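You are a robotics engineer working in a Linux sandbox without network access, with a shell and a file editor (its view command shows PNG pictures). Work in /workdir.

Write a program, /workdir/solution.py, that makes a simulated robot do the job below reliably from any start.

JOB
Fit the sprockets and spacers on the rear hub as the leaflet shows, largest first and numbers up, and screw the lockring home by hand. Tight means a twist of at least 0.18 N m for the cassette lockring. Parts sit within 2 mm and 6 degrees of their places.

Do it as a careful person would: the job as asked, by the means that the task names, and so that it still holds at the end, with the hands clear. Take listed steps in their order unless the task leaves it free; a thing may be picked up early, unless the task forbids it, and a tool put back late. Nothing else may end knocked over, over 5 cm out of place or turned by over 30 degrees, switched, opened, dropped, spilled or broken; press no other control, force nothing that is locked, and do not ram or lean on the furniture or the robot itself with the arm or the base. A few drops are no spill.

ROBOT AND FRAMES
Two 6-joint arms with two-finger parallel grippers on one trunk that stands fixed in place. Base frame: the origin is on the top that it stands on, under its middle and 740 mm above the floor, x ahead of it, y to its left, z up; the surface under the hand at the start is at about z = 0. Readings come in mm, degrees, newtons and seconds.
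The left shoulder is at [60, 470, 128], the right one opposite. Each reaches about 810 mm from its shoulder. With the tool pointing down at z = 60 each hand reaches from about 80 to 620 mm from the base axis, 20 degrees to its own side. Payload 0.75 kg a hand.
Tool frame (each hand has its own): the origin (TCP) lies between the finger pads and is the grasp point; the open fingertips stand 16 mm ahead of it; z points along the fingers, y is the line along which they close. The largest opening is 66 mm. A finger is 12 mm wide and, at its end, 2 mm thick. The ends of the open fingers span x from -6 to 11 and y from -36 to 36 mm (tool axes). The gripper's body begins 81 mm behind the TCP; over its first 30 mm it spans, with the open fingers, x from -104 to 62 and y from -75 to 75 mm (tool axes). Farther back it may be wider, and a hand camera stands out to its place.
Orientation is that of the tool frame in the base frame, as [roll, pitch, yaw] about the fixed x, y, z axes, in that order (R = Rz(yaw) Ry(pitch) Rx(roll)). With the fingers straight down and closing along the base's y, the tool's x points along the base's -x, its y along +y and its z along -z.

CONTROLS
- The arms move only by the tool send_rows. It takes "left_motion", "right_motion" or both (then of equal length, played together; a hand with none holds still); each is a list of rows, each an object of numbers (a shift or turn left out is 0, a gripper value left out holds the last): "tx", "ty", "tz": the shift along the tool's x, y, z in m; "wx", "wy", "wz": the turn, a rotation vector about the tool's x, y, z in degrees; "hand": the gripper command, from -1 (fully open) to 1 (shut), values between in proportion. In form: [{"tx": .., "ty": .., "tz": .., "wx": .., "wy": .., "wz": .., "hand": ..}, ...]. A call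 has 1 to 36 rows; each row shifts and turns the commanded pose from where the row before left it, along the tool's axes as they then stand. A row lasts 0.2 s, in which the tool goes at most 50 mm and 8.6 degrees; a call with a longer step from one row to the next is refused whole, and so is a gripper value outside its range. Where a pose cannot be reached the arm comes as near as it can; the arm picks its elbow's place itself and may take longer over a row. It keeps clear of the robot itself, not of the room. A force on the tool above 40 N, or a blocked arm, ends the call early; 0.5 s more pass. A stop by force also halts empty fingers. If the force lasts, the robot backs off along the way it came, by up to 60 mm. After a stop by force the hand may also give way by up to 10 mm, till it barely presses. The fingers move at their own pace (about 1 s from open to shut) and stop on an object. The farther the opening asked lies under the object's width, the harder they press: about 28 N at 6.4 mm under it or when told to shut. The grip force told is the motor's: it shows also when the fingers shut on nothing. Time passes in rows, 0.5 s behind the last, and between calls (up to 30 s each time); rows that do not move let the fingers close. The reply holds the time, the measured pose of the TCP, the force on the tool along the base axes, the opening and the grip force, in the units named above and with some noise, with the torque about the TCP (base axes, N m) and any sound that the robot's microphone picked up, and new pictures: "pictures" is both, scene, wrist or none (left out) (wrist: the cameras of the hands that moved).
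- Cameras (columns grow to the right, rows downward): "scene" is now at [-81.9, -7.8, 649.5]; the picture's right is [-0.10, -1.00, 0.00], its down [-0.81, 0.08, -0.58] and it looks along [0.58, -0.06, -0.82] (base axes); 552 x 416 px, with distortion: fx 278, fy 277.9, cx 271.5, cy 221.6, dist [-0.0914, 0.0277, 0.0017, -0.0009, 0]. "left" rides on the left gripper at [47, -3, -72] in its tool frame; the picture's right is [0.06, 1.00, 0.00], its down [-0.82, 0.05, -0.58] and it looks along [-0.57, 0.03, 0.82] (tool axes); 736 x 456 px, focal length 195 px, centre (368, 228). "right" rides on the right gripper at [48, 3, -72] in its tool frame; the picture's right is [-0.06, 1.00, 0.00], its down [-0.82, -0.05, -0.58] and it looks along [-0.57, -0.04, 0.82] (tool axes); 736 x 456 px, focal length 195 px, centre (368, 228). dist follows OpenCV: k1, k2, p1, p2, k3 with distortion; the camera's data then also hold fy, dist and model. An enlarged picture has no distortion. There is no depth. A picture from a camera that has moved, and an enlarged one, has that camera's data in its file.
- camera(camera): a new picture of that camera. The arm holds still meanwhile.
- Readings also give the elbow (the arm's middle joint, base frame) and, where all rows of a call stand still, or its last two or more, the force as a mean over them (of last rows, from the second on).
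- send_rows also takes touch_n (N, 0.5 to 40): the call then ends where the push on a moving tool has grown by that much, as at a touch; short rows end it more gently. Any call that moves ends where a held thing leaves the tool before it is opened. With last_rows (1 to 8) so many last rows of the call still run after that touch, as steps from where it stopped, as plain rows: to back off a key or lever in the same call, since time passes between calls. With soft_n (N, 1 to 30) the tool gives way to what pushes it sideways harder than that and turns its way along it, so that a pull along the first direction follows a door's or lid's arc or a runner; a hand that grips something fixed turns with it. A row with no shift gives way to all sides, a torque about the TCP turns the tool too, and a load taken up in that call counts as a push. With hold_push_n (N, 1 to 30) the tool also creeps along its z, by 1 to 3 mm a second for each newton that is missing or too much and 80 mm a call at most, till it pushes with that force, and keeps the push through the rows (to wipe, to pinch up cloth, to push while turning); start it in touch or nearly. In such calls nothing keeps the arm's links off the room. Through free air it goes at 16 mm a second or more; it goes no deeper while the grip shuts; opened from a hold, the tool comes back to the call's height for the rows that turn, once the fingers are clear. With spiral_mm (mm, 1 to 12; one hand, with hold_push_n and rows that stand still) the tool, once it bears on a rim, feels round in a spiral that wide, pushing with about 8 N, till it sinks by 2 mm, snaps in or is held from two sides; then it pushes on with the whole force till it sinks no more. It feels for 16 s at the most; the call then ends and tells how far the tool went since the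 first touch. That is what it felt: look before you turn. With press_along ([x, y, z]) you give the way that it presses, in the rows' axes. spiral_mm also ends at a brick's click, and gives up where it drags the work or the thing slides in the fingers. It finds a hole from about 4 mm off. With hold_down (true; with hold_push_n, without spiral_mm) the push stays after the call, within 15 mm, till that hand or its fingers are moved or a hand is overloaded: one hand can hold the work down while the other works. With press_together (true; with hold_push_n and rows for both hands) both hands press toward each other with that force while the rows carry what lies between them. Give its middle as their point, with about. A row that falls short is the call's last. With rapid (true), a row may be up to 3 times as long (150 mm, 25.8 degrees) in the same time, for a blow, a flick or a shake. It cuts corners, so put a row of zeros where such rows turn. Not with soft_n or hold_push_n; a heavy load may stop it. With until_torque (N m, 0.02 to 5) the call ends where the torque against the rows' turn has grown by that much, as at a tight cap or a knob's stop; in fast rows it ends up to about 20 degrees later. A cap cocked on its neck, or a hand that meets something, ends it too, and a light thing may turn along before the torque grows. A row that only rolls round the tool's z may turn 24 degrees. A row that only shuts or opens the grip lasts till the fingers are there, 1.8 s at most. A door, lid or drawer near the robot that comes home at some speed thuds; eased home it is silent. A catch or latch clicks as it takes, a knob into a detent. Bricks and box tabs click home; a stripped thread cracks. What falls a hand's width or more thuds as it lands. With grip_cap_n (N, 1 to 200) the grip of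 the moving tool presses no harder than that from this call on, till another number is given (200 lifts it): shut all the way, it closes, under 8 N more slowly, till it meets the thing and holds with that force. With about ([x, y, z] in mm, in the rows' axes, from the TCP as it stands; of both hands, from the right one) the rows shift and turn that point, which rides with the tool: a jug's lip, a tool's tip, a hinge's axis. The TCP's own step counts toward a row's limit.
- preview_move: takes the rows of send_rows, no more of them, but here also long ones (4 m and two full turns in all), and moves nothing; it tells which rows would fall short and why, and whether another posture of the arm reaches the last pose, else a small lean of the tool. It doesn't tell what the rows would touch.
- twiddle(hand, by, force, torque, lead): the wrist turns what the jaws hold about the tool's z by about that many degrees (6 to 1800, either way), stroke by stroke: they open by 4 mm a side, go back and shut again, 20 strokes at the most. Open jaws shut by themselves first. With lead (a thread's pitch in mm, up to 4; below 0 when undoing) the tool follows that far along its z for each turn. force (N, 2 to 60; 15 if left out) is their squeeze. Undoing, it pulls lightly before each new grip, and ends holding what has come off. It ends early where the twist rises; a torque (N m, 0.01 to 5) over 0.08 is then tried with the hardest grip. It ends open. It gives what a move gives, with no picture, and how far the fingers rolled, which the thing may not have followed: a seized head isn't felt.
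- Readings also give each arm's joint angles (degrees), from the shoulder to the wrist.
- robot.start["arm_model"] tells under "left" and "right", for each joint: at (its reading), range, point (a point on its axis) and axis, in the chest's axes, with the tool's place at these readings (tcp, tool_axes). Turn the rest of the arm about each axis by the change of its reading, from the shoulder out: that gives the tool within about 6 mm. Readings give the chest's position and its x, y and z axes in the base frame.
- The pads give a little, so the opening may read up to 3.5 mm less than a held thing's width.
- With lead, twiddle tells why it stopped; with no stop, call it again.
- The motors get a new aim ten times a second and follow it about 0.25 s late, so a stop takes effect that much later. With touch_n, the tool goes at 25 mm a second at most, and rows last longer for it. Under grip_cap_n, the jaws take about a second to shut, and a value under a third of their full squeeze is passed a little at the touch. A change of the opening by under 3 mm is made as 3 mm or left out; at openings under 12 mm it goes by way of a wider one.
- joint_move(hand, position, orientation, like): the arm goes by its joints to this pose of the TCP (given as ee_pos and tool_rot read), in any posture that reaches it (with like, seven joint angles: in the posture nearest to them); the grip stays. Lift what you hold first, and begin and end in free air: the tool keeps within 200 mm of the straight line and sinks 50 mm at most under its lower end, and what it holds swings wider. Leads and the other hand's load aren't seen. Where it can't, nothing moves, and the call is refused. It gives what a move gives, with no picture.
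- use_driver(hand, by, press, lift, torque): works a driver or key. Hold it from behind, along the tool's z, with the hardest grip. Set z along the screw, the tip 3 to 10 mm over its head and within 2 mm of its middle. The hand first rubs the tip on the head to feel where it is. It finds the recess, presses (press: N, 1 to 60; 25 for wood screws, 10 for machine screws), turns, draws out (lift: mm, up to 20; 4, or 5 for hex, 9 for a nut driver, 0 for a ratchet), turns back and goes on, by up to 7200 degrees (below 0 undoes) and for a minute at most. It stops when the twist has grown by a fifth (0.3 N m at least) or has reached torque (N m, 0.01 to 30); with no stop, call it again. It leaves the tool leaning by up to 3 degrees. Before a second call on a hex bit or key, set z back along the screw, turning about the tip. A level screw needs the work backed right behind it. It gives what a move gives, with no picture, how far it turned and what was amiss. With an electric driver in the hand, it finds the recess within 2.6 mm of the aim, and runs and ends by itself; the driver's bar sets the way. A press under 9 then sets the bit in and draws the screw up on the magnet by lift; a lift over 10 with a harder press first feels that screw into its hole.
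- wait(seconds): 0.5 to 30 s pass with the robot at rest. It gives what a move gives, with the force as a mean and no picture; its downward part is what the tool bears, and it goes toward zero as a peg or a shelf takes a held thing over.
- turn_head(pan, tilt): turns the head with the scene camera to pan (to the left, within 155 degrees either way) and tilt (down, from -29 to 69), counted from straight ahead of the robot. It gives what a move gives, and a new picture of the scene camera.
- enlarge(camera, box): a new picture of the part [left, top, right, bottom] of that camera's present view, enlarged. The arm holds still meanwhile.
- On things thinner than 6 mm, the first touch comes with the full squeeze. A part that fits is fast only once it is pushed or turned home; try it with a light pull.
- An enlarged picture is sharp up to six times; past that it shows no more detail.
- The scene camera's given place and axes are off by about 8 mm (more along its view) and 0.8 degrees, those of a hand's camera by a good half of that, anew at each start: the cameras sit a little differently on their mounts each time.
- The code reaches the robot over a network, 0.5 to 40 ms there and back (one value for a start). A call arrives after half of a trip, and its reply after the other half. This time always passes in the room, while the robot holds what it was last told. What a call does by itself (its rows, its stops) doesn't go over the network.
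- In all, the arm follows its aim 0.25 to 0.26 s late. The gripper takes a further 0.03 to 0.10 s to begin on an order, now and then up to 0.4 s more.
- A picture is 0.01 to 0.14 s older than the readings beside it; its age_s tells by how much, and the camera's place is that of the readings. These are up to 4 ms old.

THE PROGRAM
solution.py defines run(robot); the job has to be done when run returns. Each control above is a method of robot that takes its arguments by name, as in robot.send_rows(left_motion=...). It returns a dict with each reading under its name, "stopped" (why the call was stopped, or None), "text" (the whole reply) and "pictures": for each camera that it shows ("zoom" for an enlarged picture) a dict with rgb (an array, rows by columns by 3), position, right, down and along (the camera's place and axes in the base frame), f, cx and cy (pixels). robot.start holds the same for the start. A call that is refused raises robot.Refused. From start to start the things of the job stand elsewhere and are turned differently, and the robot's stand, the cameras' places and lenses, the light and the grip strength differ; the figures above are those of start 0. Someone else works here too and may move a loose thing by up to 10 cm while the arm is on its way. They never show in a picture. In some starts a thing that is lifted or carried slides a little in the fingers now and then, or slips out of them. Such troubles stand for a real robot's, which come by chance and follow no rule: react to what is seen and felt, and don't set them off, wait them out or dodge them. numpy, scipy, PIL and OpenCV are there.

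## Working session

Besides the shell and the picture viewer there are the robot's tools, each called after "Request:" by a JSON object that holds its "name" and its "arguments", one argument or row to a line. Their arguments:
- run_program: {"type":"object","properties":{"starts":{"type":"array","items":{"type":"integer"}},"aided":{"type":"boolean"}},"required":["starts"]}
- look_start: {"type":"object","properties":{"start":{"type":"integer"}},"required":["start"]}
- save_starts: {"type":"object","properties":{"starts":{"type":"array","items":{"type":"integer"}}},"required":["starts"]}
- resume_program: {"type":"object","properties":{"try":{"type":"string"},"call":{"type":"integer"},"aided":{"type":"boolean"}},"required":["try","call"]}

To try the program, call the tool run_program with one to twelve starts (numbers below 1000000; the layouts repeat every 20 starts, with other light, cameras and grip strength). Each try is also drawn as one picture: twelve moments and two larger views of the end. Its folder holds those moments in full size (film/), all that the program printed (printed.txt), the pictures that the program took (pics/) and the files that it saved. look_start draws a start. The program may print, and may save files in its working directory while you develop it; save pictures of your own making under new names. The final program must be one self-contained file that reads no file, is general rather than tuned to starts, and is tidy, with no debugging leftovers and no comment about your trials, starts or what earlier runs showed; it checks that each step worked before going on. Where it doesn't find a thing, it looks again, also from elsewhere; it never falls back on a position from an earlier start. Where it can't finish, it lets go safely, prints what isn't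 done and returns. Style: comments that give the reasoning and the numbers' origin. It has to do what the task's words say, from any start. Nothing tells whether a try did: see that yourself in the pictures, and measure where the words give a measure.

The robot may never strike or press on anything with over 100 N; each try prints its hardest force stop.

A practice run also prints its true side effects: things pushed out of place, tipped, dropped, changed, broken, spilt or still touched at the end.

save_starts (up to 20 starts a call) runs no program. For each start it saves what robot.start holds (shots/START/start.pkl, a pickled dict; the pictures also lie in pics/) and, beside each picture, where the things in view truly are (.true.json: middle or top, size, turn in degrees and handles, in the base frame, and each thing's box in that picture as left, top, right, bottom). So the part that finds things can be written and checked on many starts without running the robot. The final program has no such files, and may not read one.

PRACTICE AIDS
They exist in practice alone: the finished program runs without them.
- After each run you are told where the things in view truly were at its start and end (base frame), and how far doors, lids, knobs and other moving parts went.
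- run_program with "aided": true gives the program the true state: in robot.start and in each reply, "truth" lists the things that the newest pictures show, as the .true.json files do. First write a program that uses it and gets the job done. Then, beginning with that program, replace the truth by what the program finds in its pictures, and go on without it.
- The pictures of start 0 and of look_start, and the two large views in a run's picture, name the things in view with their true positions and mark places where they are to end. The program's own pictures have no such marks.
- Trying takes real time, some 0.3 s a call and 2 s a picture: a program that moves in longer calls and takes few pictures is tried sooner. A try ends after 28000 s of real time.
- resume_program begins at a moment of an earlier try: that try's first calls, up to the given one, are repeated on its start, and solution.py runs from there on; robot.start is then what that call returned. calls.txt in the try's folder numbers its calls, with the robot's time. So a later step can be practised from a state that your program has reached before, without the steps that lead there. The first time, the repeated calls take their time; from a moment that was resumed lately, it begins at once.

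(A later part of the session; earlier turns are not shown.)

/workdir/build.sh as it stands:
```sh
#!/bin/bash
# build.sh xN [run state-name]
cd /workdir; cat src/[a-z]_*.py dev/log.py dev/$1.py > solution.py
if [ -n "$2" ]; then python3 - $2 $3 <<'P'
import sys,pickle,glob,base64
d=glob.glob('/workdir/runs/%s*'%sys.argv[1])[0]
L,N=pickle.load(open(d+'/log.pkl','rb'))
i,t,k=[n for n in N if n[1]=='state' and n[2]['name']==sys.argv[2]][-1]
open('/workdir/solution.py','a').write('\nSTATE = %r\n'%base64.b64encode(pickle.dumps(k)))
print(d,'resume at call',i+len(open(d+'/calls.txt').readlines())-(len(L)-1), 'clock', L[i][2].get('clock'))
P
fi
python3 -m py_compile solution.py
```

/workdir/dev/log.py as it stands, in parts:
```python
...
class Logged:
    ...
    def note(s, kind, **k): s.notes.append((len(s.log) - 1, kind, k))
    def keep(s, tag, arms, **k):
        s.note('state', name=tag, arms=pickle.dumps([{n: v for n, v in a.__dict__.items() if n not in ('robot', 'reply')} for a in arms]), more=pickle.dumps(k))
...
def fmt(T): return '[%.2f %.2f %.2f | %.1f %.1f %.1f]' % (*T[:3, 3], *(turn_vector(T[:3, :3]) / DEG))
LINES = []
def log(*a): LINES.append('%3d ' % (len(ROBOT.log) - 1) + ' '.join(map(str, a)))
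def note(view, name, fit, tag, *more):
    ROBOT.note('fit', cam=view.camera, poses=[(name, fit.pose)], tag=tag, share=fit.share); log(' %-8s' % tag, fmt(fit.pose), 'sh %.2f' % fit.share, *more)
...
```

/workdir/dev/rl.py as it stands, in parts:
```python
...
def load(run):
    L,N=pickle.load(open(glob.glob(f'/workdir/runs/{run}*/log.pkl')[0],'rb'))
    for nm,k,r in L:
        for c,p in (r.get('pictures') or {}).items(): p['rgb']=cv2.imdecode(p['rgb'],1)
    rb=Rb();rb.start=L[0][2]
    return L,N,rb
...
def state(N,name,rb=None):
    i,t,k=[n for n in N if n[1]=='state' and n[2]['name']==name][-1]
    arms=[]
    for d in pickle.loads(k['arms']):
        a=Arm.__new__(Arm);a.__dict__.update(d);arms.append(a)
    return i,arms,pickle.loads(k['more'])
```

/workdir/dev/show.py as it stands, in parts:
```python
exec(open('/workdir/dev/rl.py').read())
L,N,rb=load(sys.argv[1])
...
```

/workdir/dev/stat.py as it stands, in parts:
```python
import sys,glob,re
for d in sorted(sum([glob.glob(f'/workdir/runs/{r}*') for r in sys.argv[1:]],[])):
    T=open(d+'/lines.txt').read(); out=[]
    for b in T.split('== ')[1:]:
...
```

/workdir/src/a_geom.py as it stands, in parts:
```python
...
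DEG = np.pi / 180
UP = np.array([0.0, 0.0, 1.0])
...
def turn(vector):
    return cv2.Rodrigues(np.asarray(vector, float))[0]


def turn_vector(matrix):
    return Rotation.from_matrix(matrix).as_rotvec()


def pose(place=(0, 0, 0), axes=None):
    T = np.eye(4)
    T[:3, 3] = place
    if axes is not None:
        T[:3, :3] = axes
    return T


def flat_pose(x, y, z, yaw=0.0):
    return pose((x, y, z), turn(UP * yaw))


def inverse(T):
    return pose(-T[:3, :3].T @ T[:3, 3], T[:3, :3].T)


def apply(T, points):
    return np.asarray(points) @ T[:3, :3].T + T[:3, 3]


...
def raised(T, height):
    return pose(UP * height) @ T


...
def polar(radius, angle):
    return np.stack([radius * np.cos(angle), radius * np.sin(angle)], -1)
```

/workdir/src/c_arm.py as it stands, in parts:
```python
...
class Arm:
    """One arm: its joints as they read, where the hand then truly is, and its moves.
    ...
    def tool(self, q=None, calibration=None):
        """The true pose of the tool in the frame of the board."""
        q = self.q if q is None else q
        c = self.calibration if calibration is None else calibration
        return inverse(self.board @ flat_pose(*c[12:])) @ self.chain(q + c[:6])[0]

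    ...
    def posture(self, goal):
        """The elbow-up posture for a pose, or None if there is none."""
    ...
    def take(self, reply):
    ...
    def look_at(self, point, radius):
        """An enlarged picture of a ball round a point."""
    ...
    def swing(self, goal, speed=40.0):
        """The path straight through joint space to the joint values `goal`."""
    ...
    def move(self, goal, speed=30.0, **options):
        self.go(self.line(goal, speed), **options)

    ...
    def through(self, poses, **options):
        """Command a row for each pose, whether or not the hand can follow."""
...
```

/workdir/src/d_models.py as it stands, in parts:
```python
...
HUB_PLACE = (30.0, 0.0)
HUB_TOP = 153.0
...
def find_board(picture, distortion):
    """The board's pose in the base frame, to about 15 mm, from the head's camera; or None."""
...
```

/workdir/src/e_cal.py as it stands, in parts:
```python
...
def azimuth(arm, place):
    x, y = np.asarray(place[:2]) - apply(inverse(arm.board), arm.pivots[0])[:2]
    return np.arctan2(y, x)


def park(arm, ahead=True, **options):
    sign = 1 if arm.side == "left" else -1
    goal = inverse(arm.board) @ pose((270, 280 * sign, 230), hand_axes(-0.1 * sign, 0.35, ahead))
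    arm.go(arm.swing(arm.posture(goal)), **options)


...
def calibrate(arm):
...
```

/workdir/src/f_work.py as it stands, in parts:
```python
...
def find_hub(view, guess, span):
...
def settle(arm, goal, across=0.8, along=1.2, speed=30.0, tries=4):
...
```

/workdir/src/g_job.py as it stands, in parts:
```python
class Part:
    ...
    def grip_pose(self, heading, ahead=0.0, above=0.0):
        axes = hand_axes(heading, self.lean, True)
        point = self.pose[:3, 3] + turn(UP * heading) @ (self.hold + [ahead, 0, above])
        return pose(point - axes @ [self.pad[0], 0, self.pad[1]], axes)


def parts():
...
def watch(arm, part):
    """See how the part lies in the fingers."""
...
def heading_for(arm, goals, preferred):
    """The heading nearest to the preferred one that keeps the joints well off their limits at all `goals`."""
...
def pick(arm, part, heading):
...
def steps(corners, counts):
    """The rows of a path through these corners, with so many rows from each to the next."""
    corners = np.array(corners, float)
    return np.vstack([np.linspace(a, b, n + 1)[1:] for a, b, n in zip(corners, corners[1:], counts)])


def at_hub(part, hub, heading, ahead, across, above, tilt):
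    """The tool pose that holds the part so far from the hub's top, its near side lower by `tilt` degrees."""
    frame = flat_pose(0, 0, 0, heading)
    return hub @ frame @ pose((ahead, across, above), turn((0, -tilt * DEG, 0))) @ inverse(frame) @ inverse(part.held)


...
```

View /workdir/runs/029_start5/film.png

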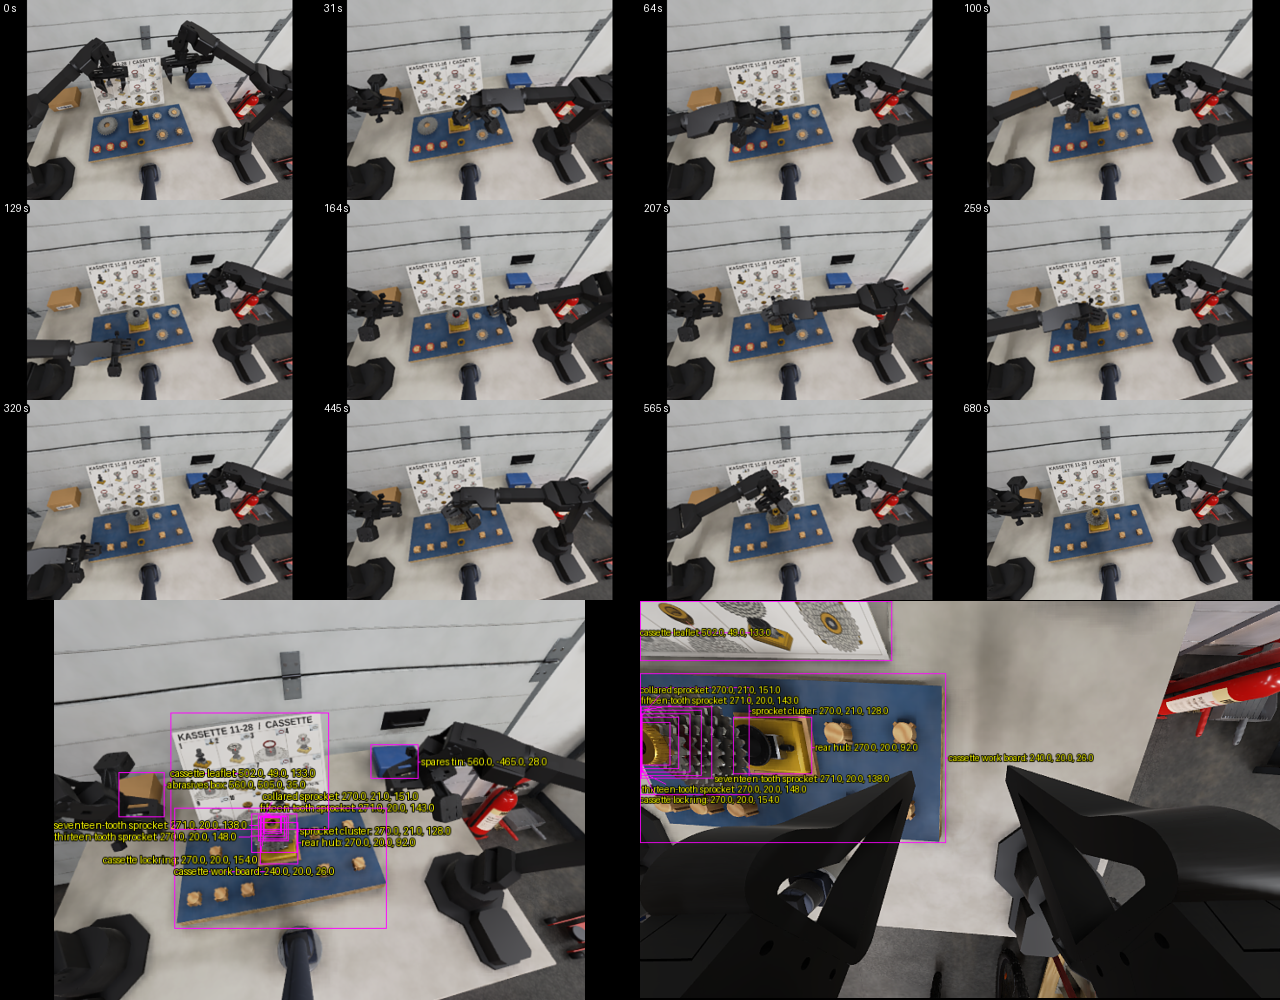

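```bash
cd /workdir; cat > dev/t17.py <<'E'
exec(open('/workdir/dev/rl.py').read())
import os
for d in sorted(sum([glob.glob(f'/workdir/runs/{r}*') for r in sys.argv[1:]],[])):
    T=open(d+'/lines.txt').read()
    if '== 17' not in T: continue
    L,N=pickle.load(open(d+'/log.pkl','rb'))
    i,arms,_=state(N,'cal'); a=[x for x in arms if x.side=='right'][0]
    blk=T.split('== 17')[1].split('\n'); hd=float(blk[0].split()[1])*DEG
    f=[n for n in N if n[1]=='fit' and n[2]['poses'][0][0]=='17']
    P=f[0][2]['poses'][0][1]; F=flat_pose(*P[:2,3],48,hd)
    print(d[14:],'hd %.0f'%(hd/DEG))
    for j in range(f[0][0]+1,f[1][0]):
        a.take(L[j][2]); p=apply(inverse(F)@a.tool(),(-8.4,0,-3))
        print('   ',j,p-[0,0,1],a.force@F[:3,:3],a.opening) if j>=f[1][0]-5 else 0
    for l in blk[2:6]:
        if 'held' in l: print('  ',l[l.index('sh'):])
E
python3 dev/t17.py 026 028
```

```text
026_start0 hd 21
    99 [13.23  0.57  1.  ] [0.55 0.86 3.1 ] 66.1
    100 [12.28  0.12 -1.62] [0.17 1.01 2.2 ] 66.1
    101 [ 5.51 -0.71 -0.73] [ 7.98  2.08 -3.6 ] 66.1
    102 [ 4.82 -0.41 -1.02] [2.13 0.25 0.2 ] 66.1
    103 [ 4.74 -0.35 -1.01] [2.77 1.08 0.1 ] 65.0
   sh 0.91 moved [-1.19 -0.84  2.14 -0.31  2.5   2.42] 65.0
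   sh 0.82 moved [ 0.02 -0.01 -0.12  0.08  0.17 -0.  ] 65.0
   sh 0.86 moved [-1.96 -0.71  1.81  0.06 -1.71 -1.47] 64.1
026_start1 hd 29
    92 [12.1   0.36 17.61] [-4.56 -2.04  1.5 ] 66.0
    93 [12.37  0.38 -1.73] [-1.09 -0.31  2.8 ] 66.0
    94 [ 6.38 -0.15 -1.96] [ 6.46  2.37 -2.2 ] 66.0
    95 [ 5.11  0.22 -1.93] [ 7.12  2.11 -3.2 ] 66.0
    96 [ 5.02  0.25 -1.54] [6.64 2.49 0.3 ] 64.7
   sh 0.95 moved [-1.6  -0.64  0.43 -0.04  0.01 -0.75] 64.7
   sh 0.89 moved [-0.01  0.01 -0.08  0.19  0.09 -0.02] 64.7
   sh 0.85 moved [ 0.    0.02 -0.03 -0.24 -0.27  0.03] 64.7
026_start2 hd 31
    92 [11.65  0.58 -2.86] [ 2.18  0.91 -1.  ] 66.0
    93 [ 5.39  0.5  -0.72] [ 6.84  2.07 -2.4 ] 66.0
    94 [ 5.21  0.31 -0.61] [-1.39 -1.73  0.  ] 66.0
    95 [ 5.8   0.37 -2.04] [-4.6  -1.44  2.2 ] 66.0
    96 [ 6.13  0.22 -2.17] [-1.32 -0.84  3.7 ] 65.0
   sh 0.95 moved [-0.93 -0.31  1.13  0.07 -0.19 -0.19] 65.0
   sh 0.86 moved [-0.01 -0.   -0.11  0.27 -0.04 -0.02] 65.0
   sh 0.76 moved [-0.02  0.   -0.02 -0.23 -0.21  0.01] 65.0
026_start8 hd 32
    96 [10.94 -0.07 17.55] [-4.5  -1.55  0.9 ] 66.0
    97 [12.43 -0.34 17.46] [-3.06 -1.51  0.4 ] 66.0
    98 [12.84 -0.13 -1.56] [1.59 0.66 2.6 ] 66.0
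    99 [ 5.48  0.19 -1.65] [ 5.01  3.12 -2.3 ] 66.0
    100 [ 5.31  0.28 -1.48] [ 7.52  2.97 -0.3 ] 64.6
   sh 0.90 moved [-1.78 -0.84  0.89  0.29 -0.29 -0.35] 64.6
   sh 0.85 moved [-0.01 -0.01 -0.12  0.24  0.12  0.  ] 64.6
   sh 0.81 moved [-0.03  0.02 -0.07 -0.4  -0.38 -0.02] 64.6
026_start9 hd 26
    87 [12.58  0.13 18.06] [-0.53 -0.41  2.7 ] 66.1
    88 [12.68  0.5  -1.46] [-0.14  1.07  3.6 ] 66.1
    89 [ 5.9   0.76 -2.03] [ 7.26  3.02 -3.3 ] 66.1
    90 [ 5.39 -0.19 -1.63] [ 7.58  2.53 -3.5 ] 66.1
    91 [ 5.37 -0.43 -1.47] [8.06 3.97 0.  ] 65.0
   sh 0.95 moved [-0.92 -0.78  0.66  0.1   0.12 -0.65] 65.0
   sh 0.87 moved [ 0.01  0.02 -0.09  0.13  0.02  0.03] 65.0
   sh 0.84 moved [ 0.02 -0.01 -0.01 -0.27 -0.11  0.06] 65.0
028_start10 hd 24
    95 [11.96  0.43  2.95] [0.7  1.33 2.8 ] 66.1
    96 [11.29  0.37  0.82] [0.55 0.74 2.9 ] 66.1
    97 [5.28 0.92 1.54] [ 6.39  1.32 -2.4 ] 66.1
    98 [4.29 0.45 0.87] [2.85 0.26 1.1 ] 66.1
    99 [ 4.   -0.25  0.98] [3.29 1.49 0.3 ] 65.2
   sh 0.93 moved [-1.22 -0.59  0.73 -0.03 -0.12 -1.69] 65.2
   sh 0.88 moved [-0.51 -0.55 -0.62  0.9   0.37 -1.19] 64.4
   sh 0.80 moved [-0.03  0.01 -0.06 -0.15 -0.16 -0.01] 64.4
028_start15 hd 13
    91 [11.05 -0.05 -0.21] [-0.48 -0.3   3.2 ] 65.9
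    92 [ 4.91 -0.73  0.2 ] [ 7.05  4.32 -2.9 ] 65.9
    93 [ 4.71 -0.81  0.19] [ 9.3   4.73 -2.2 ] 65.9
    94 [ 4.31 -0.67  0.  ] [ 2.52  0.24 -3.7 ] 65.9
    95 [ 4.3  -0.45  0.82] [ 0.91 -0.52  0.5 ] 65.3
   sh 0.86 moved [-1.07 -0.44  2.99  0.32  3.12  1.87] 65.3
   sh 0.84 moved [ 0.04 -0.01 -0.06  0.2   0.69 -0.  ] 65.3
   sh 0.77 moved [-1.92 -0.24  1.77  2.67 -1.12  2.06] 64.7
028_start5 hd 22
    98 [11.    0.45 -0.87] [ 3.17  2.5  -0.7 ] 66.0
    99 [ 4.76 -0.24  2.33] [ 4.84  2.36 -3.5 ] 66.0
    100 [4.26 0.43 1.24] [0.07 0.19 2.9 ] 66.0
    101 [4.37 0.47 1.12] [-1.58  0.1   6.6 ] 66.0
    102 [4.55 0.65 1.2 ] [0.19 0.46 8.6 ] 64.9
   sh 0.89 moved [-0.4   0.41  0.2   0.06  0.01 -0.67] 64.9
   sh 0.87 moved [-0.07  0.   -0.14  0.19 -0.3  -0.01] 64.8
   sh 0.78 moved [-0.    0.01 -0.05 -0.12 -0.22 -0.  ] 64.8
028_start7 hd 24
    111 [11.22 -0.04 -0.01] [-1.49 -0.65  1.6 ] 66.0
    112 [5.45 0.07 2.02] [ 4.43  1.09 -3.  ] 66.0
    113 [ 4.33 -0.09  1.32] [2.94 1.43 1.6 ] 66.0
    114 [ 2.86 -0.46 -0.88] [-0.82 -1.6   1.9 ] 66.0
    115 [ 2.82  0.05 -0.78] [-1.2 -2.2  1.5] 64.2
   sh 0.92 moved [-1.03 -0.64  3.66 -9.32 -0.08  2.07] 64.2
   sh 0.79 moved [-0.13 -0.08  0.06 -0.21 -0.57 -0.13] 64.2
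   sh 0.84 moved [-0.35 -0.47  1.24 -2.2  -0.05 -0.95] 63.3
```

```bash
cd /workdir; for r in 028_start11 028_start7 028_start3; do echo $r; sed -n '/== cluster/,/== spacer/p' runs/$r/lines.txt | cut -c1-130 | head -30; done
```

```text
028_start11
 32 == cluster headings -26 -26 preferred -26
 35  located  [45.27 174.96 48.60 | 0.0 -0.1 0.0] sh 0.75
 39  held     [44.97 175.56 49.01 | -0.7 -0.1 -1.1] sh 0.73 moved [-0.33  0.58  1.11 -0.84 -0.14 -1.03] 27.4
 39    tip corner [ 8.79 28.14  7.16]
 42  held     [42.46 177.90 174.11 | -0.5 -0.1 -1.2] sh 0.71 moved [-0.02 -0.07 -0.21 -0.1  -0.01  0.06] 27.4
 45  held     [28.39 0.68 164.31 | -3.7 -8.2 -0.2] sh 0.74 moved [ 0.04  0.03  0.05  0.08  0.   -0.04] 27.4
 45  hub      [29.60 -0.24 153.00 | -0.0 0.0 0.1] sh 0.44
 46   down   [-1.51 -0.10 0.21 | -0.3 -9.5 0.5] [-0.14 -0.4   8.9 ]
 47   slide  [-0.70 0.09 -0.26 | -0.4 -9.4 -0.1] [-9.19  7.49  2.9 ]
 48   level  [-0.92 -0.26 -1.00 | -0.4 -0.4 -0.3] [-9.42  6.6   2.8 ]
 49   push   [-0.78 -0.22 -1.14 | -0.3 -0.7 -0.3] [-4.64  3.28  5.1 ]
 50  held     [29.49 -0.17 152.75 | -4.1 -5.7 -0.9] sh 0.72 moved [ 0.29 -0.37  0.58 -3.53 -5.26 -0.61] 27.6
 53  held     [28.13 0.42 153.40 | -3.5 -6.7 -0.3] sh 0.71 moved [ 0.38 -0.41 -0.32 -0.87  0.62  0.58] 27.4
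 53  hub      [27.80 0.44 153.00 | -0.0 0.0 0.0] sh 0.15
 54   down   [-0.96 -0.06 0.47 | 0.1 -9.3 -0.2] [ 3.03 -2.29  0.1 ]
 55   slide  [-0.82 0.00 0.46 | 0.1 -9.4 -0.2] [-5.63  2.79 -2.2 ]
 56   level  [-0.49 -0.13 2.46 | -0.4 -0.9 0.4] [-9.47  5.57 -4.8 ]
 57   push   [-0.53 -0.24 2.37 | -0.5 -0.8 0.3] [-0.58  0.05 -0.2 ]
 58  held     [29.96 -0.22 154.17 | -0.7 -2.7 0.1] sh 0.75 moved [ 0.36  0.06 -1.43 -0.07 -2.25 -0.21] 27.4
 61  held     [28.55 0.64 171.69 | -4.7 -8.5 0.4] sh 0.69 moved [ 0.06 -0.05  0.03  0.07  0.05  0.06] 27.4
 61  hub      [29.73 0.49 153.00 | 0.0 0.0 0.1] sh 0.30
 62   down   [-1.97 -0.40 1.01 | -0.3 -9.3 -0.0] [-0.05 -0.13  3.9 ]
 63   slide  [-1.02 0.01 -0.23 | -0.2 -9.4 -0.3] [-7.45  7.13 -1.1 ]
 64   level  [-1.87 -0.17 -0.32 | -0.1 -0.5 -0.3] [-11.2    7.72   1.3 ]
 65   push   [-1.83 -0.34 -0.27 | -0.1 -0.2 -0.3] [-2.68  0.9   7.  ]
 66  held     [28.86 0.14 153.08 | -2.9 -4.9 -0.2] sh 0.74 moved [ 0.81 -0.51  0.3  -2.81 -4.83  0.14] 27.4
 69  held     [29.30 0.18 167.26 | -4.2 -8.2 -0.3] sh 0.71 moved [ 0.08  0.03  0.01 -0.05 -0.24  0.01] 27.4
 69  hub      [29.36 0.18 153.01 | 0.0 0.0 0.0] sh 0.29
 70   down   [-3.46 -1.23 0.91 | -0.3 -9.6 0.3] [ 3.03 -2.29  7.8 ]
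 71   slide  [-3.22 -1.27 0.94 | -0.4 -9.4 -0.1] [-7.72  5.66  2.4 ]
028_start7
 32 == cluster headings -30 -30 preferred -30
 35  located  [44.76 174.91 48.83 | -0.1 -0.1 0.0] sh 0.78
 40  held     [44.05 175.65 48.72 | -0.1 -0.2 -1.8] sh 0.71 moved [-0.71  0.78  1.07 -0.16 -0.13 -1.81] 27.3
 40    tip corner [10.37 27.8   7.63]
 43  held     [41.54 177.74 177.90 | -0.3 0.1 -1.8] sh 0.72 moved [-0.04 -0.1  -0.17 -0.1   0.03  0.05] 27.3
 46  held     [28.29 1.09 163.56 | -4.2 -8.1 -0.1] sh 0.76 moved [ 0.05  0.1   0.12  0.09 -0.09 -0.04] 27.3
 46  hub      [28.59 -0.24 153.00 | -0.0 -0.0 -0.0] sh 0.21
 47   down   [-1.19 0.12 0.40 | -0.1 -9.4 -0.0] [-2.93  1.09  8.4 ]
 48   slide  [-0.76 0.01 0.41 | -0.2 -9.6 -0.3] [-7.35  5.59  6.  ]
 49   level  [-1.22 -0.58 -0.86 | -0.1 -0.1 -0.6] [-13.    8.8   3.2]
 50   push   [-1.04 -0.65 -1.11 | -0.2 -0.2 -0.6] [-1.58  0.13 12.2 ]
 51  held     [29.05 -0.22 153.01 | -4.7 -5.9 -1.1] sh 0.67 moved [ 0.22 -0.34  1.08 -4.45 -5.82 -0.5 ] 27.4
 54  held     [28.20 0.36 153.71 | -3.6 -6.7 -0.2] sh 0.72 moved [ 0.27 -0.25 -0.06  0.03  0.57  0.91] 27.3
 54  hub      [27.83 0.13 153.00 | -0.0 0.0 0.0] sh 0.10
 55   down   [-0.29 0.46 5.07 | -0.6 -10.2 0.8] [ 6.55 -3.39  3.6 ]
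 56   slide  [-0.53 -1.24 4.42 | -0.8 -9.9 0.6] [-1.38  1.4   2.6 ]
 57   level  [0.30 0.15 3.83 | -0.7 -1.0 1.1] [-6.6   4.28 -4.5 ]
 58   push   [0.42 0.63 2.30 | -0.6 -0.8 1.1] [-0.59 -0.57 -1.5 ]
 59  held     [31.31 -0.20 154.55 | 0.7 -0.6 5.6] sh 0.68 moved [ 0.82 -0.43 -0.71  1.59 -0.3   4.38] 26.8
 62  held     [27.63 2.76 168.10 | -4.8 -8.0 0.6] sh 0.71 moved [ 0.14 -0.    0.1  -0.    0.03 -0.  ] 26.8
 62  hub      [29.09 -0.35 153.00 | -0.0 0.0 -0.1] sh 0.32
 63   down   [-2.88 -0.06 2.20 | -0.5 -9.4 0.1] [ 0.73 -1.08  0.3 ]
 64   slide  [-1.33 -0.25 0.38 | -0.2 -9.3 -0.3] [-10.75   7.1   -1.5 ]
 65   level  [-1.89 -0.62 0.95 | -0.2 -0.3 -0.3] [-11.32   6.88  -2.1 ]
 66   push   [-1.76 -0.70 1.00 | -0.3 -0.3 -0.3] [-1.45  1.93  5.2 ]
 67  held     [28.51 -0.10 153.42 | -2.3 -4.3 -0.2] sh 0.70 moved [ 0.46 -0.25 -0.57 -1.92 -4.18 -0.01] 26.8
 70  held     [27.71 0.37 162.34 | -4.5 -7.7 -0.2] sh 0.66 moved [ 0.08 -0.03  0.   -0.01  0.06  0.05] 26.8
 70  hub      [29.02 -0.48 152.99 | 0.0 -0.0 0.0] sh 0.23
 71   down   [-1.80 -0.35 0.41 | -0.3 -9.3 0.2] [ 7.12 -4.79  3.8 ]
 72   slide  [-1.33 -0.44 0.12 | -0.3 -9.6 -0.1] [-6.29  4.35  1.1 ]
028_start3
 32 == cluster headings -30 -30 preferred -30
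 35  located  [45.24 175.02 48.71 | -0.1 -0.3 0.1] sh 0.80
 42  held     [45.40 173.82 50.28 | -4.4 -0.5 -4.1] sh 0.47 moved [ 0.23 -1.08  2.09 -4.4  -0.51 -4.12] 26.7
 42    tip corner [ 8.73 29.11  8.45]
 45  held     [40.74 174.47 176.01 | -4.4 0.0 -4.5] sh 0.48 moved [-0.01 -0.03 -0.24  0.06  0.04  0.03] 26.7
 48  held     [29.09 0.15 165.72 | -4.1 -8.2 0.0] sh 0.49 moved [-0.    0.03  0.08  0.13 -0.07 -0.02] 26.7
 48  hub      [28.33 0.14 153.00 | -0.0 -0.0 -0.1] sh 0.26
 49   down   [-2.09 -0.13 -0.00 | -0.5 -9.6 -0.1] [ 1.16 -2.8   8.9 ]
 50   slide  [-1.68 -0.29 -0.05 | -0.2 -9.4 -0.6] [-10.32   7.66   4.4 ]
 51   level  [0.79 -0.24 -0.40 | -0.5 -0.5 -0.5] [-10.02   7.14   2.6 ]
 52   push   [0.85 -0.25 -0.64 | -0.3 -0.7 -0.4] [ 0.67 -0.77  9.8 ]
 53  held     [29.74 -0.21 153.04 | 0.5 3.3 -0.6] sh 0.51 moved [-0.77  0.31  0.54  1.07  3.65 -0.19] 26.7
 56  held     [27.75 0.19 161.20 | -4.1 -7.9 0.3] sh 0.50 moved [ 0.16 -0.02 -0.21  0.31 -0.23  0.2 ] 26.7
 56  hub      [29.00 -0.40 153.00 | -0.0 -0.0 -0.0] sh 0.47
 57   down   [-2.19 -0.33 0.04 | -0.2 -9.2 -0.1] [-0.72 -0.76  6.6 ]
 58   slide  [-1.96 -0.32 0.05 | -0.1 -9.3 -0.7] [-4.88  2.84  4.7 ]
 59   level  [-0.48 -0.48 0.29 | -0.3 -0.9 -0.4] [-8.77  7.17 -0.3 ]
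 60   push   [-0.53 -0.50 0.29 | -0.3 -0.9 -0.5] [-0.33 -1.23  7.8 ]
 61  held     [29.18 0.06 153.02 | -0.6 -0.4 -0.5] sh 0.49 moved [-0.07  0.03 -0.    0.04  0.22 -0.06] 26.7
 64  held     [27.95 1.60 162.65 | -4.4 -7.6 -0.1] sh 0.51 moved [ 0.01 -0.01  0.    0.04 -0.03  0.01] 26.7
 64  hub      [29.21 -0.27 153.01 | -0.0 0.0 -0.0] sh 0.53
 65   down   [-1.79 0.08 -0.20 | -0.1 -9.4 0.2] [0.01 0.58 6.3 ]
 66   slide  [-1.52 0.01 -0.08 | -0.2 -9.6 -0.2] [-7.61  6.57  2.9 ]
 67   level  [0.08 0.10 0.35 | -0.3 -1.1 -0.1] [-8.73  5.7  -0.6 ]
 68   push   [0.12 0.13 0.36 | -0.3 -1.0 -0.2] [-4.28  2.61  4.3 ]
 69  held     [29.33 -0.53 153.18 | -0.8 -0.7 -0.1] sh 0.49 moved [ 0.    0.02 -0.07 -0.    0.01 -0.01] 26.7
 72  held     [26.87 -0.50 162.94 | -4.2 -7.8 0.3] sh 0.52 moved [-0.01 -0.02  0.07  0.05 -0.09  0.05] 26.7
 72  hub      [28.71 -0.47 153.00 | -0.0 0.0 0.0] sh 0.23
 73   down   [-2.44 0.56 -0.18 | -0.5 -9.5 0.2] [ 1.28 -1.22  0.  ]
 74   slide  [-2.10 0.34 -0.32 | -0.2 -9.4 -0.3] [-6.4   4.27  1.1 ]
```

```bash
cd /workdir; cat > dev/x14.py <<'E'
def experiment(robot):
    _, board = find_board(robot.start['pictures']['scene'], robot.start['pictures']['scene']['dist'])
    arms = {side: Arm(robot, side) for side in ("right", "left")}
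    for arm in arms.values():
        arm.board = board
        park(arm, False)
    arm = arms['left']; calibrate(arm); park(arm)
    hub = flat_pose(*HUB_PLACE, HUB_TOP); part = parts()[0]
    def over_hub(heading):
        part.held = inverse(part.grip_pose(heading)) @ flat_pose(*part.pose[:3, 3])
        return [at_hub(part, hub, heading, 0, 0, above, tilt) for above, tilt in ((-7, 0), (24, 9))]
    heading = heading_for(arm, lambda h: [part.grip_pose(h, 0, a) for a in (0, 130)] + over_hub(h), azimuth(arm, HUB_PLACE) + 36 * DEG)
    over_hub(heading)
    arm.go(arm.swing(arm.posture(at_hub(part, hub, heading, 0, 0, 20, 4))), hand=0.0)
    arm.move(at_hub(part, hub, heading, 0, 0, 8, 4), 10)
    view = arm.look_at(hub[:3, 3], 25); fit = find_hub(view, hub, 2.4); note(view, 'hub', fit, 'hub')
    hub = flat_pose(*fit.pose[:2, 3], HUB_TOP)
    arm.move(raised(arm.tool(), 25))
    pick(arm, part, heading); arm.move(raised(arm.tool(), 105)); watch(arm, part)
    arm.move(at_hub(part, hub, heading, 0, 0, 24, 0))
    robot.keep('hover', arms.values(), part=part.__dict__, hub=hub, heading=heading)
    trials(arm, part, hub, heading, ['t4', 'rub', 'spiral', 't9s'] * 4)

def trials(arm, part, hub, heading, names):
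    F = flat_pose(0, 0, 0, heading)
    def at(a, c, z, tilt, yaw=0): return at_hub(part, hub, heading, a, c, z, tilt) @ part.held @ flat_pose(0, 0, 0, yaw * DEG) @ inverse(part.held)
    def show(tag): log('  %-6s' % tag, fmt(inverse(hub @ F) @ arm.tool() @ part.held @ F), arm.force @ F[:3, :3])
    def go(tag, corners, counts):
        arm.through([at(*p) for p in steps(corners, counts)]); show(tag)
    res = []
    for name in names:
        log('--', name)
        if name == 't4':
            arm.move(at(-1.5, 0, 8, 4), 10); watch(arm, part)
            go('down', [(-1.5, 0, 8, 4), (-1.5, 0, -3, 4)], [6])
            go('slide', [(-1.5, 0, -3, 4), (-.8, 1, -3, 4), (-.2, -1, -4, 4), (.2, .6, -4, 4), (.3, 0, -4, 4)], [3, 3, 3, 2])
            go('level', [(.3, 0, -4, 4), (0, 0, -5, -1), (0, 0, -6, 0)], [5, 2])
            go('push', [(0, 0, -6, 0), (-.7, 0, -7, 0), (0, .7, -7, 0), (0, -.7, -7, 0), (0, 0, -7, 0)], [2, 2, 2, 2])
        elif name == 't9s':
            arm.move(at(-2.5, 0, 10, 9), 10); watch(arm, part)
            go('down', [(-2.5, 0, 10, 9), (-2.5, 0, -2, 9)], [7])
            go('slide', [(-2.5, 0, -2, 9), (-1.5, 1, -2, 9), (-1, -1, -2, 9), (-.5, 0, -2, 9)], [3, 3, 3])
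            go('level', [(-.5, 0, -2, 9), (-.3, .6, -2, 6), (-.1, -.6, -2, 3), (0, 0, -3, 0)], [3, 3, 3])
            go('push', [(0, 0, -3, 0), (-.7, 0, -5, 0), (0, .7, -6, 0), (0, -.7, -7, 0), (0, 0, -7, 0)], [2, 2, 2, 2])
        elif name == 'rub':
            settle(arm, at(0, 0, 5, 0), .5, 2, 10); watch(arm, part)
            go('down', [(0, 0, 5, 0), (0, 0, -3, 0)], [6])
            t = np.linspace(0, 1, 33)[1:]
            arm.through([at(*polar(2.0 * np.sqrt(u), u * 8 * np.pi), -4, 0, np.sin(u * 20)) for u in t]); show('spiral')
            go('push', [(2, 0, -4, 0), (-.7, 0, -6, 0), (0, .7, -7, 0), (0, -.7, -7, 0), (0, 0, -7, 0)], [2, 2, 2, 2])
        elif name == 'spiral':
            settle(arm, at(0, 0, 4, 0), .5, 2, 10); watch(arm, part)
            go('down', [(0, 0, 4, 0), (0, 0, -1, 0)], [4])
            arm.take(arm.robot.send_rows(left_motion=[{}] * 2, hold_push_n=5, spiral_mm=3, press_along=[float(v) for v in -arm.tool()[2, :3]]))
            arm.aim = arm.q.copy(); show('spiral'); log(str(arm.reply['stopped'])[:200], [l for l in arm.reply['text'].split('\n') if 'spiral' in l or 'sank' in l][:1])
        watch(arm, part); show('end')
        z = (arm.tool() @ part.held)[2, 3] - HUB_TOP
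        res.append('%s:%.1f' % (name, z))
        for k in range(3):
            T = arm.tool() @ part.held
            arm.through([pose(T[:3, 3] + UP * (u * 14), turn(turn_vector(T[:3, :3]) * (1 - u)) @ turn(np.r_[polar(2 * DEG * (k > 0), u * 12), 0])) @ inverse(part.held) for u in np.linspace(0, 1, 11)[1:]])
            show('lift')
            if (arm.tool() @ part.held)[2, 3] > HUB_TOP + 2: break
            watch(arm, part)
        else: break
        arm.move(at(0, 0, 12, 0), 10)
    log(' '.join(res)); print(LINES[-1])
E
./build.sh x14
```

```text
(no output)
```

Request:
{"name": "run_program", "arguments": {
  "starts": [11,7,2]
}}

```text
start 11: the program ran to its end; ended at 60 s after 32 calls; force stops 0; side effects: cs cluster is still touched; picture: runs/030_start11/film.png
truly, at the start (base frame, mm): sprocket cluster middle [285.0, 245.0, 54.0], turned -90.0 degrees; spacer ring middle [160.0, 295.0, 50.0], turned -90.0 degrees; seventeen-tooth sprocket middle [300.0, -145.0, 49.0], turned -90.0 degrees; spacer ring middle [160.0, 227.0, 50.0], turned -90.0 degrees; fifteen-tooth sprocket middle [175.0, -45.0, 49.0], turned -90.0 degrees; spacer ring middle [160.0, 159.0, 50.0], turned -90.0 degrees; thirteen-tooth sprocket middle [295.0, -40.0, 49.0], turned -90.0 degrees; collared sprocket middle [175.0, -140.0, 51.0], turned -90.0 degrees; cassette lockring middle [158.0, 70.0, 37.0], turned -90.0 degrees; rear hub middle [270.0, 70.0, 92.0], turned -90.0 degrees; cassette work board middle [240.0, 70.0, 26.0], turned -90.0 degrees; cassette leaflet middle [535.0, 35.0, 133.0], turned -85.0 degrees
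truly, at the end (base frame, mm): sprocket cluster middle [270.0, 70.0, 179.0], turned -90.0 degrees; spacer ring middle [160.0, 295.0, 50.0], turned -90.0 degrees; seventeen-tooth sprocket middle [300.0, -145.0, 49.0], turned -90.0 degrees; spacer ring middle [160.0, 227.0, 50.0], turned -90.0 degrees; fifteen-tooth sprocket middle [175.0, -45.0, 49.0], turned -90.0 degrees; spacer ring middle [160.0, 159.0, 50.0], turned -90.0 degrees; thirteen-tooth sprocket middle [295.0, -40.0, 49.0], turned -90.0 degrees; collared sprocket middle [175.0, -140.0, 51.0], turned -90.0 degrees; cassette lockring middle [158.0, 70.0, 37.0], turned -90.0 degrees; rear hub middle [270.0, 70.0, 92.0], turned -90.0 degrees; cassette work board middle [240.0, 70.0, 26.0], turned -90.0 degrees; cassette leaflet middle [535.0, 35.0, 133.0], turned -85.0 degrees; spares tin middle [560.0, -415.0, 28.0], turned -96.0 degrees
 32 NE')
         ~~~~~~~~~~^^^
  File "solution.py", line 1091, in experiment
    robot.keep('hover', arms.values(), part=part.__dict__, hub=hub, heading=heading)
    ~~~~~~~~~~^^^^^^^^^^^^^^^^^^^^^^^^^^^^^^^^^^^^^^^^^^^^^^^^^^^^^^^^^^^^^^^^^^^^^^
  File "solution.py", line 1047, in keep
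    s.note('state', name=tag, arms=pickle.dumps([{n: v for n, v in a.__dict__.items() if n not in ('robot', 'reply')} for a in arms]), more=pickle.dumps(k))
                                                                                                                                            ~~~~~~~~~~~~^^^
_pickle.PicklingError: Can't pickle <class '<run_path>.Edges'>: import of module '<run_path>' failed

start 7: the program ran to its end; ended at 64 s after 34 calls; force stops 0; side effects: cs cluster is still touched; picture: runs/030_start7/film.png
truly, at the start (base frame, mm): sprocket cluster middle [285.0, 195.0, 54.0], turned -90.0 degrees; spacer ring middle [160.0, 245.0, 50.0], turned -90.0 degrees; seventeen-tooth sprocket middle [300.0, -195.0, 49.0], turned -90.0 degrees; spacer ring middle [160.0, 177.0, 50.0], turned -90.0 degrees; fifteen-tooth sprocket middle [175.0, -95.0, 49.0], turned -90.0 degrees; spacer ring middle [160.0, 109.0, 50.0], turned -90.0 degrees; thirteen-tooth sprocket middle [295.0, -90.0, 49.0], turned -90.0 degrees; collared sprocket middle [175.0, -190.0, 51.0], turned -90.0 degrees; cassette lockring middle [158.0, 20.0, 37.0], turned -90.0 degrees; rear hub middle [270.0, 20.0, 92.0], turned -90.0 degrees; cassette leaflet middle [531.0, -76.0, 133.0], turned -95.0 degrees; cassette work board middle [240.0, 20.0, 26.0], turned -90.0 degrees
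truly, at the end (base frame, mm): sprocket cluster middle [271.0, 19.0, 179.0], turned -90.0 degrees; spacer ring middle [160.0, 245.0, 50.0], turned -90.0 degrees; seventeen-tooth sprocket middle [300.0, -195.0, 49.0], turned -90.0 degrees; spacer ring middle [160.0, 177.0, 50.0], turned -90.0 degrees; fifteen-tooth sprocket middle [175.0, -95.0, 49.0], turned -90.0 degrees; spacer ring middle [160.0, 109.0, 50.0], turned -90.0 degrees; thirteen-tooth sprocket middle [295.0, -90.0, 49.0], turned -90.0 degrees; collared sprocket middle [175.0, -190.0, 51.0], turned -90.0 degrees; cassette lockring middle [158.0, 20.0, 37.0], turned -90.0 degrees; rear hub middle [270.0, 20.0, 92.0], turned -90.0 degrees; cassette work board middle [240.0, 20.0, 26.0], turned -90.0 degrees; cassette leaflet middle [531.0, -76.0, 133.0], turned -95.0 degrees; spares tin middle [560.0, -465.0, 28.0], turned -96.0 degrees
 34 NE')
         ~~~~~~~~~~^^^
  File "solution.py", line 1091, in experiment
    robot.keep('hover', arms.values(), part=part.__dict__, hub=hub, heading=heading)
    ~~~~~~~~~~^^^^^^^^^^^^^^^^^^^^^^^^^^^^^^^^^^^^^^^^^^^^^^^^^^^^^^^^^^^^^^^^^^^^^^
  File "solution.py", line 1047, in keep
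    s.note('state', name=tag, arms=pickle.dumps([{n: v for n, v in a.__dict__.items() if n not in ('robot', 'reply')} for a in arms]), more=pickle.dumps(k))
                                                                                                                                            ~~~~~~~~~~~~^^^
_pickle.PicklingError: Can't pickle <class '<run_path>.Edges'>: import of module '<run_path>' failed

start 2: the program ran to its end; ended at 60 s after 32 calls; force stops 0; side effects: cs cluster is still touched; picture: runs/030_start2/film.png
truly, at the start (base frame, mm): sprocket cluster middle [285.0, 195.0, 54.0], turned -90.0 degrees; spacer ring middle [160.0, 245.0, 50.0], turned -90.0 degrees; seventeen-tooth sprocket middle [300.0, -195.0, 49.0], turned -90.0 degrees; spacer ring middle [160.0, 177.0, 50.0], turned -90.0 degrees; fifteen-tooth sprocket middle [175.0, -95.0, 49.0], turned -90.0 degrees; spacer ring middle [160.0, 109.0, 50.0], turned -90.0 degrees; thirteen-tooth sprocket middle [295.0, -90.0, 49.0], turned -90.0 degrees; collared sprocket middle [175.0, -190.0, 51.0], turned -90.0 degrees; cassette lockring middle [158.0, 20.0, 37.0], turned -90.0 degrees; rear hub middle [270.0, 20.0, 92.0], turned -90.0 degrees; cassette leaflet middle [515.0, 39.0, 133.0], turned -98.0 degrees; cassette work board middle [240.0, 20.0, 26.0], turned -90.0 degrees
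truly, at the end (base frame, mm): sprocket cluster middle [269.0, 20.0, 181.0], turned -90.0 degrees; spacer ring middle [160.0, 245.0, 50.0], turned -90.0 degrees; seventeen-tooth sprocket middle [300.0, -195.0, 49.0], turned -90.0 degrees; spacer ring middle [160.0, 177.0, 50.0], turned -90.0 degrees; fifteen-tooth sprocket middle [175.0, -95.0, 49.0], turned -90.0 degrees; spacer ring middle [160.0, 109.0, 50.0], turned -90.0 degrees; thirteen-tooth sprocket middle [295.0, -90.0, 49.0], turned -90.0 degrees; collared sprocket middle [175.0, -190.0, 51.0], turned -90.0 degrees; cassette lockring middle [158.0, 20.0, 37.0], turned -90.0 degrees; rear hub middle [270.0, 20.0, 92.0], turned -90.0 degrees; cassette work board middle [240.0, 20.0, 26.0], turned -90.0 degrees; cassette leaflet middle [515.0, 39.0, 133.0], turned -98.0 degrees; spares tin middle [560.0, -465.0, 28.0], turned -96.0 degrees
 32 NE')
         ~~~~~~~~~~^^^
  File "solution.py", line 1091, in experiment
    robot.keep('hover', arms.values(), part=part.__dict__, hub=hub, heading=heading)
    ~~~~~~~~~~^^^^^^^^^^^^^^^^^^^^^^^^^^^^^^^^^^^^^^^^^^^^^^^^^^^^^^^^^^^^^^^^^^^^^^
  File "solution.py", line 1047, in keep
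    s.note('state', name=tag, arms=pickle.dumps([{n: v for n, v in a.__dict__.items() if n not in ('robot', 'reply')} for a in arms]), more=pickle.dumps(k))
                                                                                                                                            ~~~~~~~~~~~~^^^
_pickle.PicklingError: Can't pickle <class '<run_path>.Edges'>: import of module '<run_path>' failed
```

```bash
cd /workdir; sed -i "s/part=part.__dict__, hub=hub/held=part.held, hub=hub/" dev/x14.py; ./build.sh x14
```

```text
(no output)
```

Request:
{"name": "run_program", "arguments": {
  "starts": [11,7,2],
  "aided": true
}}

```text
start 11: the program ran to its end; ended at 361 s after 181 calls; force stops 0; side effects: cs cluster is still touched; picture: runs/031_start11/film.png
truly, at the start (base frame, mm): sprocket cluster middle [285.0, 245.0, 54.0], turned -90.0 degrees; spacer ring middle [160.0, 295.0, 50.0], turned -90.0 degrees; seventeen-tooth sprocket middle [300.0, -145.0, 49.0], turned -90.0 degrees; spacer ring middle [160.0, 227.0, 50.0], turned -90.0 degrees; fifteen-tooth sprocket middle [175.0, -45.0, 49.0], turned -90.0 degrees; spacer ring middle [160.0, 159.0, 50.0], turned -90.0 degrees; thirteen-tooth sprocket middle [295.0, -40.0, 49.0], turned -90.0 degrees; collared sprocket middle [175.0, -140.0, 51.0], turned -90.0 degrees; cassette lockring middle [158.0, 70.0, 37.0], turned -90.0 degrees; rear hub middle [270.0, 70.0, 92.0], turned -90.0 degrees; cassette work board middle [240.0, 70.0, 26.0], turned -90.0 degrees; cassette leaflet middle [535.0, 35.0, 133.0], turned -85.0 degrees
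truly, at the end (base frame, mm): sprocket cluster middle [270.0, 72.0, 172.0], turned -90.0 degrees; spacer ring middle [160.0, 295.0, 50.0], turned -90.0 degrees; seventeen-tooth sprocket middle [300.0, -145.0, 49.0], turned -90.0 degrees; spacer ring middle [160.0, 227.0, 50.0], turned -90.0 degrees; fifteen-tooth sprocket middle [175.0, -45.0, 49.0], turned -90.0 degrees; spacer ring middle [160.0, 159.0, 50.0], turned -90.0 degrees; thirteen-tooth sprocket middle [295.0, -40.0, 49.0], turned -90.0 degrees; collared sprocket middle [175.0, -140.0, 51.0], turned -90.0 degrees; cassette lockring middle [158.0, 70.0, 37.0], turned -90.0 degrees; rear hub middle [271.0, 70.0, 92.0], turned -90.0 degrees; cassette work board middle [240.0, 70.0, 26.0], turned -90.0 degrees; cassette leaflet middle [535.0, 35.0, 133.0], turned -85.0 degrees; spares tin middle [560.0, -415.0, 28.0], turned -96.0 degrees
181 t4:-4.4 rub:1.1 spiral:-6.4 t9s:-5.4 t4:-5.3 rub:0.9 spiral:-6.2 t9s:0.9 t4:1.1 rub:1.2 spiral:-5.7 t9s:1.1 t4:1.2 rub:1.1 spiral:-5.5 t9s:0.0
181 DONE

start 7: the program ran to its end; ended at 128 s after 63 calls; force stops 0; side effects: cs cluster is still touched; picture: runs/031_start7/film.png
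truly, at the start (base frame, mm): sprocket cluster middle [285.0, 195.0, 54.0], turned -90.0 degrees; spacer ring middle [160.0, 245.0, 50.0], turned -90.0 degrees; seventeen-tooth sprocket middle [300.0, -195.0, 49.0], turned -90.0 degrees; spacer ring middle [160.0, 177.0, 50.0], turned -90.0 degrees; fifteen-tooth sprocket middle [175.0, -95.0, 49.0], turned -90.0 degrees; spacer ring middle [160.0, 109.0, 50.0], turned -90.0 degrees; thirteen-tooth sprocket middle [295.0, -90.0, 49.0], turned -90.0 degrees; collared sprocket middle [175.0, -190.0, 51.0], turned -90.0 degrees; cassette lockring middle [158.0, 20.0, 37.0], turned -90.0 degrees; rear hub middle [270.0, 20.0, 92.0], turned -90.0 degrees; cassette leaflet middle [531.0, -76.0, 133.0], turned -95.0 degrees; cassette work board middle [240.0, 20.0, 26.0], turned -90.0 degrees
truly, at the end (base frame, mm): sprocket cluster middle [268.0, 21.0, 161.0], turned -90.0 degrees; spacer ring middle [160.0, 245.0, 50.0], turned -90.0 degrees; seventeen-tooth sprocket middle [300.0, -195.0, 49.0], turned -90.0 degrees; spacer ring middle [160.0, 177.0, 50.0], turned -90.0 degrees; fifteen-tooth sprocket middle [175.0, -95.0, 49.0], turned -90.0 degrees; spacer ring middle [160.0, 109.0, 50.0], turned -90.0 degrees; thirteen-tooth sprocket middle [295.0, -90.0, 49.0], turned -90.0 degrees; collared sprocket middle [175.0, -190.0, 51.0], turned -90.0 degrees; cassette lockring middle [158.0, 20.0, 37.0], turned -90.0 degrees; rear hub middle [270.0, 20.0, 92.0], turned -89.0 degrees; cassette work board middle [240.0, 20.0, 26.0], turned -90.0 degrees; cassette leaflet middle [531.0, -76.0, 133.0], turned -95.0 degrees; spares tin middle [560.0, -465.0, 28.0], turned -96.0 degrees
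 62   ~~~~~~~~~~~^^^^^^^^^^^^^^^^^
  File "solution.py", line 498, in follow
    stopped = self.send(aims, **options)
  File "solution.py", line 482, in send
    self.take(self.robot.send_rows(**{self.side + "_motion": rows[first:first + 36]}, **options))
              ~~~~~~~~~~~~~~~~~~~~^^^^^^^^^^^^^^^^^^^^^^^^^^^^^^^^^^^^^^^^^^^^^^^^^^^^^^^^^^^^^^
  File "solution.py", line 1043, in f
    r = getattr(s.r, name)(**k); s.add(name, k, r); return r
    return self._answer()
           ~~~~~~~~~~~~^^
Refused: row 1 steps farther than a row can; nothing moved

start 2: the program ran to its end; ended at 341 s after 175 calls; force stops 0; side effects: cs cluster is still touched; picture: runs/031_start2/film.png
truly, at the start (base frame, mm): sprocket cluster middle [285.0, 195.0, 54.0], turned -90.0 degrees; spacer ring middle [160.0, 245.0, 50.0], turned -90.0 degrees; seventeen-tooth sprocket middle [300.0, -195.0, 49.0], turned -90.0 degrees; spacer ring middle [160.0, 177.0, 50.0], turned -90.0 degrees; fifteen-tooth sprocket middle [175.0, -95.0, 49.0], turned -90.0 degrees; spacer ring middle [160.0, 109.0, 50.0], turned -90.0 degrees; thirteen-tooth sprocket middle [295.0, -90.0, 49.0], turned -90.0 degrees; collared sprocket middle [175.0, -190.0, 51.0], turned -90.0 degrees; cassette lockring middle [158.0, 20.0, 37.0], turned -90.0 degrees; rear hub middle [270.0, 20.0, 92.0], turned -90.0 degrees; cassette leaflet middle [515.0, 39.0, 133.0], turned -98.0 degrees; cassette work board middle [240.0, 20.0, 26.0], turned -90.0 degrees
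truly, at the end (base frame, mm): sprocket cluster middle [270.0, 20.0, 172.0], turned -90.0 degrees; spacer ring middle [160.0, 245.0, 50.0], turned -90.0 degrees; seventeen-tooth sprocket middle [300.0, -195.0, 49.0], turned -90.0 degrees; spacer ring middle [160.0, 177.0, 50.0], turned -90.0 degrees; fifteen-tooth sprocket middle [175.0, -95.0, 49.0], turned -90.0 degrees; spacer ring middle [160.0, 109.0, 50.0], turned -90.0 degrees; thirteen-tooth sprocket middle [295.0, -90.0, 49.0], turned -90.0 degrees; collared sprocket middle [175.0, -190.0, 51.0], turned -90.0 degrees; cassette lockring middle [158.0, 20.0, 37.0], turned -90.0 degrees; rear hub middle [271.0, 19.0, 92.0], turned -90.0 degrees; cassette work board middle [240.0, 20.0, 26.0], turned -90.0 degrees; cassette leaflet middle [515.0, 39.0, 133.0], turned -98.0 degrees; spares tin middle [560.0, -465.0, 28.0], turned -96.0 degrees
175 t4:0.9 rub:-5.5 spiral:-0.3 t9s:-1.3 t4:1.1 rub:-1.6 spiral:-1.3 t9s:-1.8 t4:-4.0 rub:-3.9 spiral:-4.0 t9s:-3.9 t4:1.2 rub:-4.6 spiral:-5.2 t9s:-2.9
175 DONE
```

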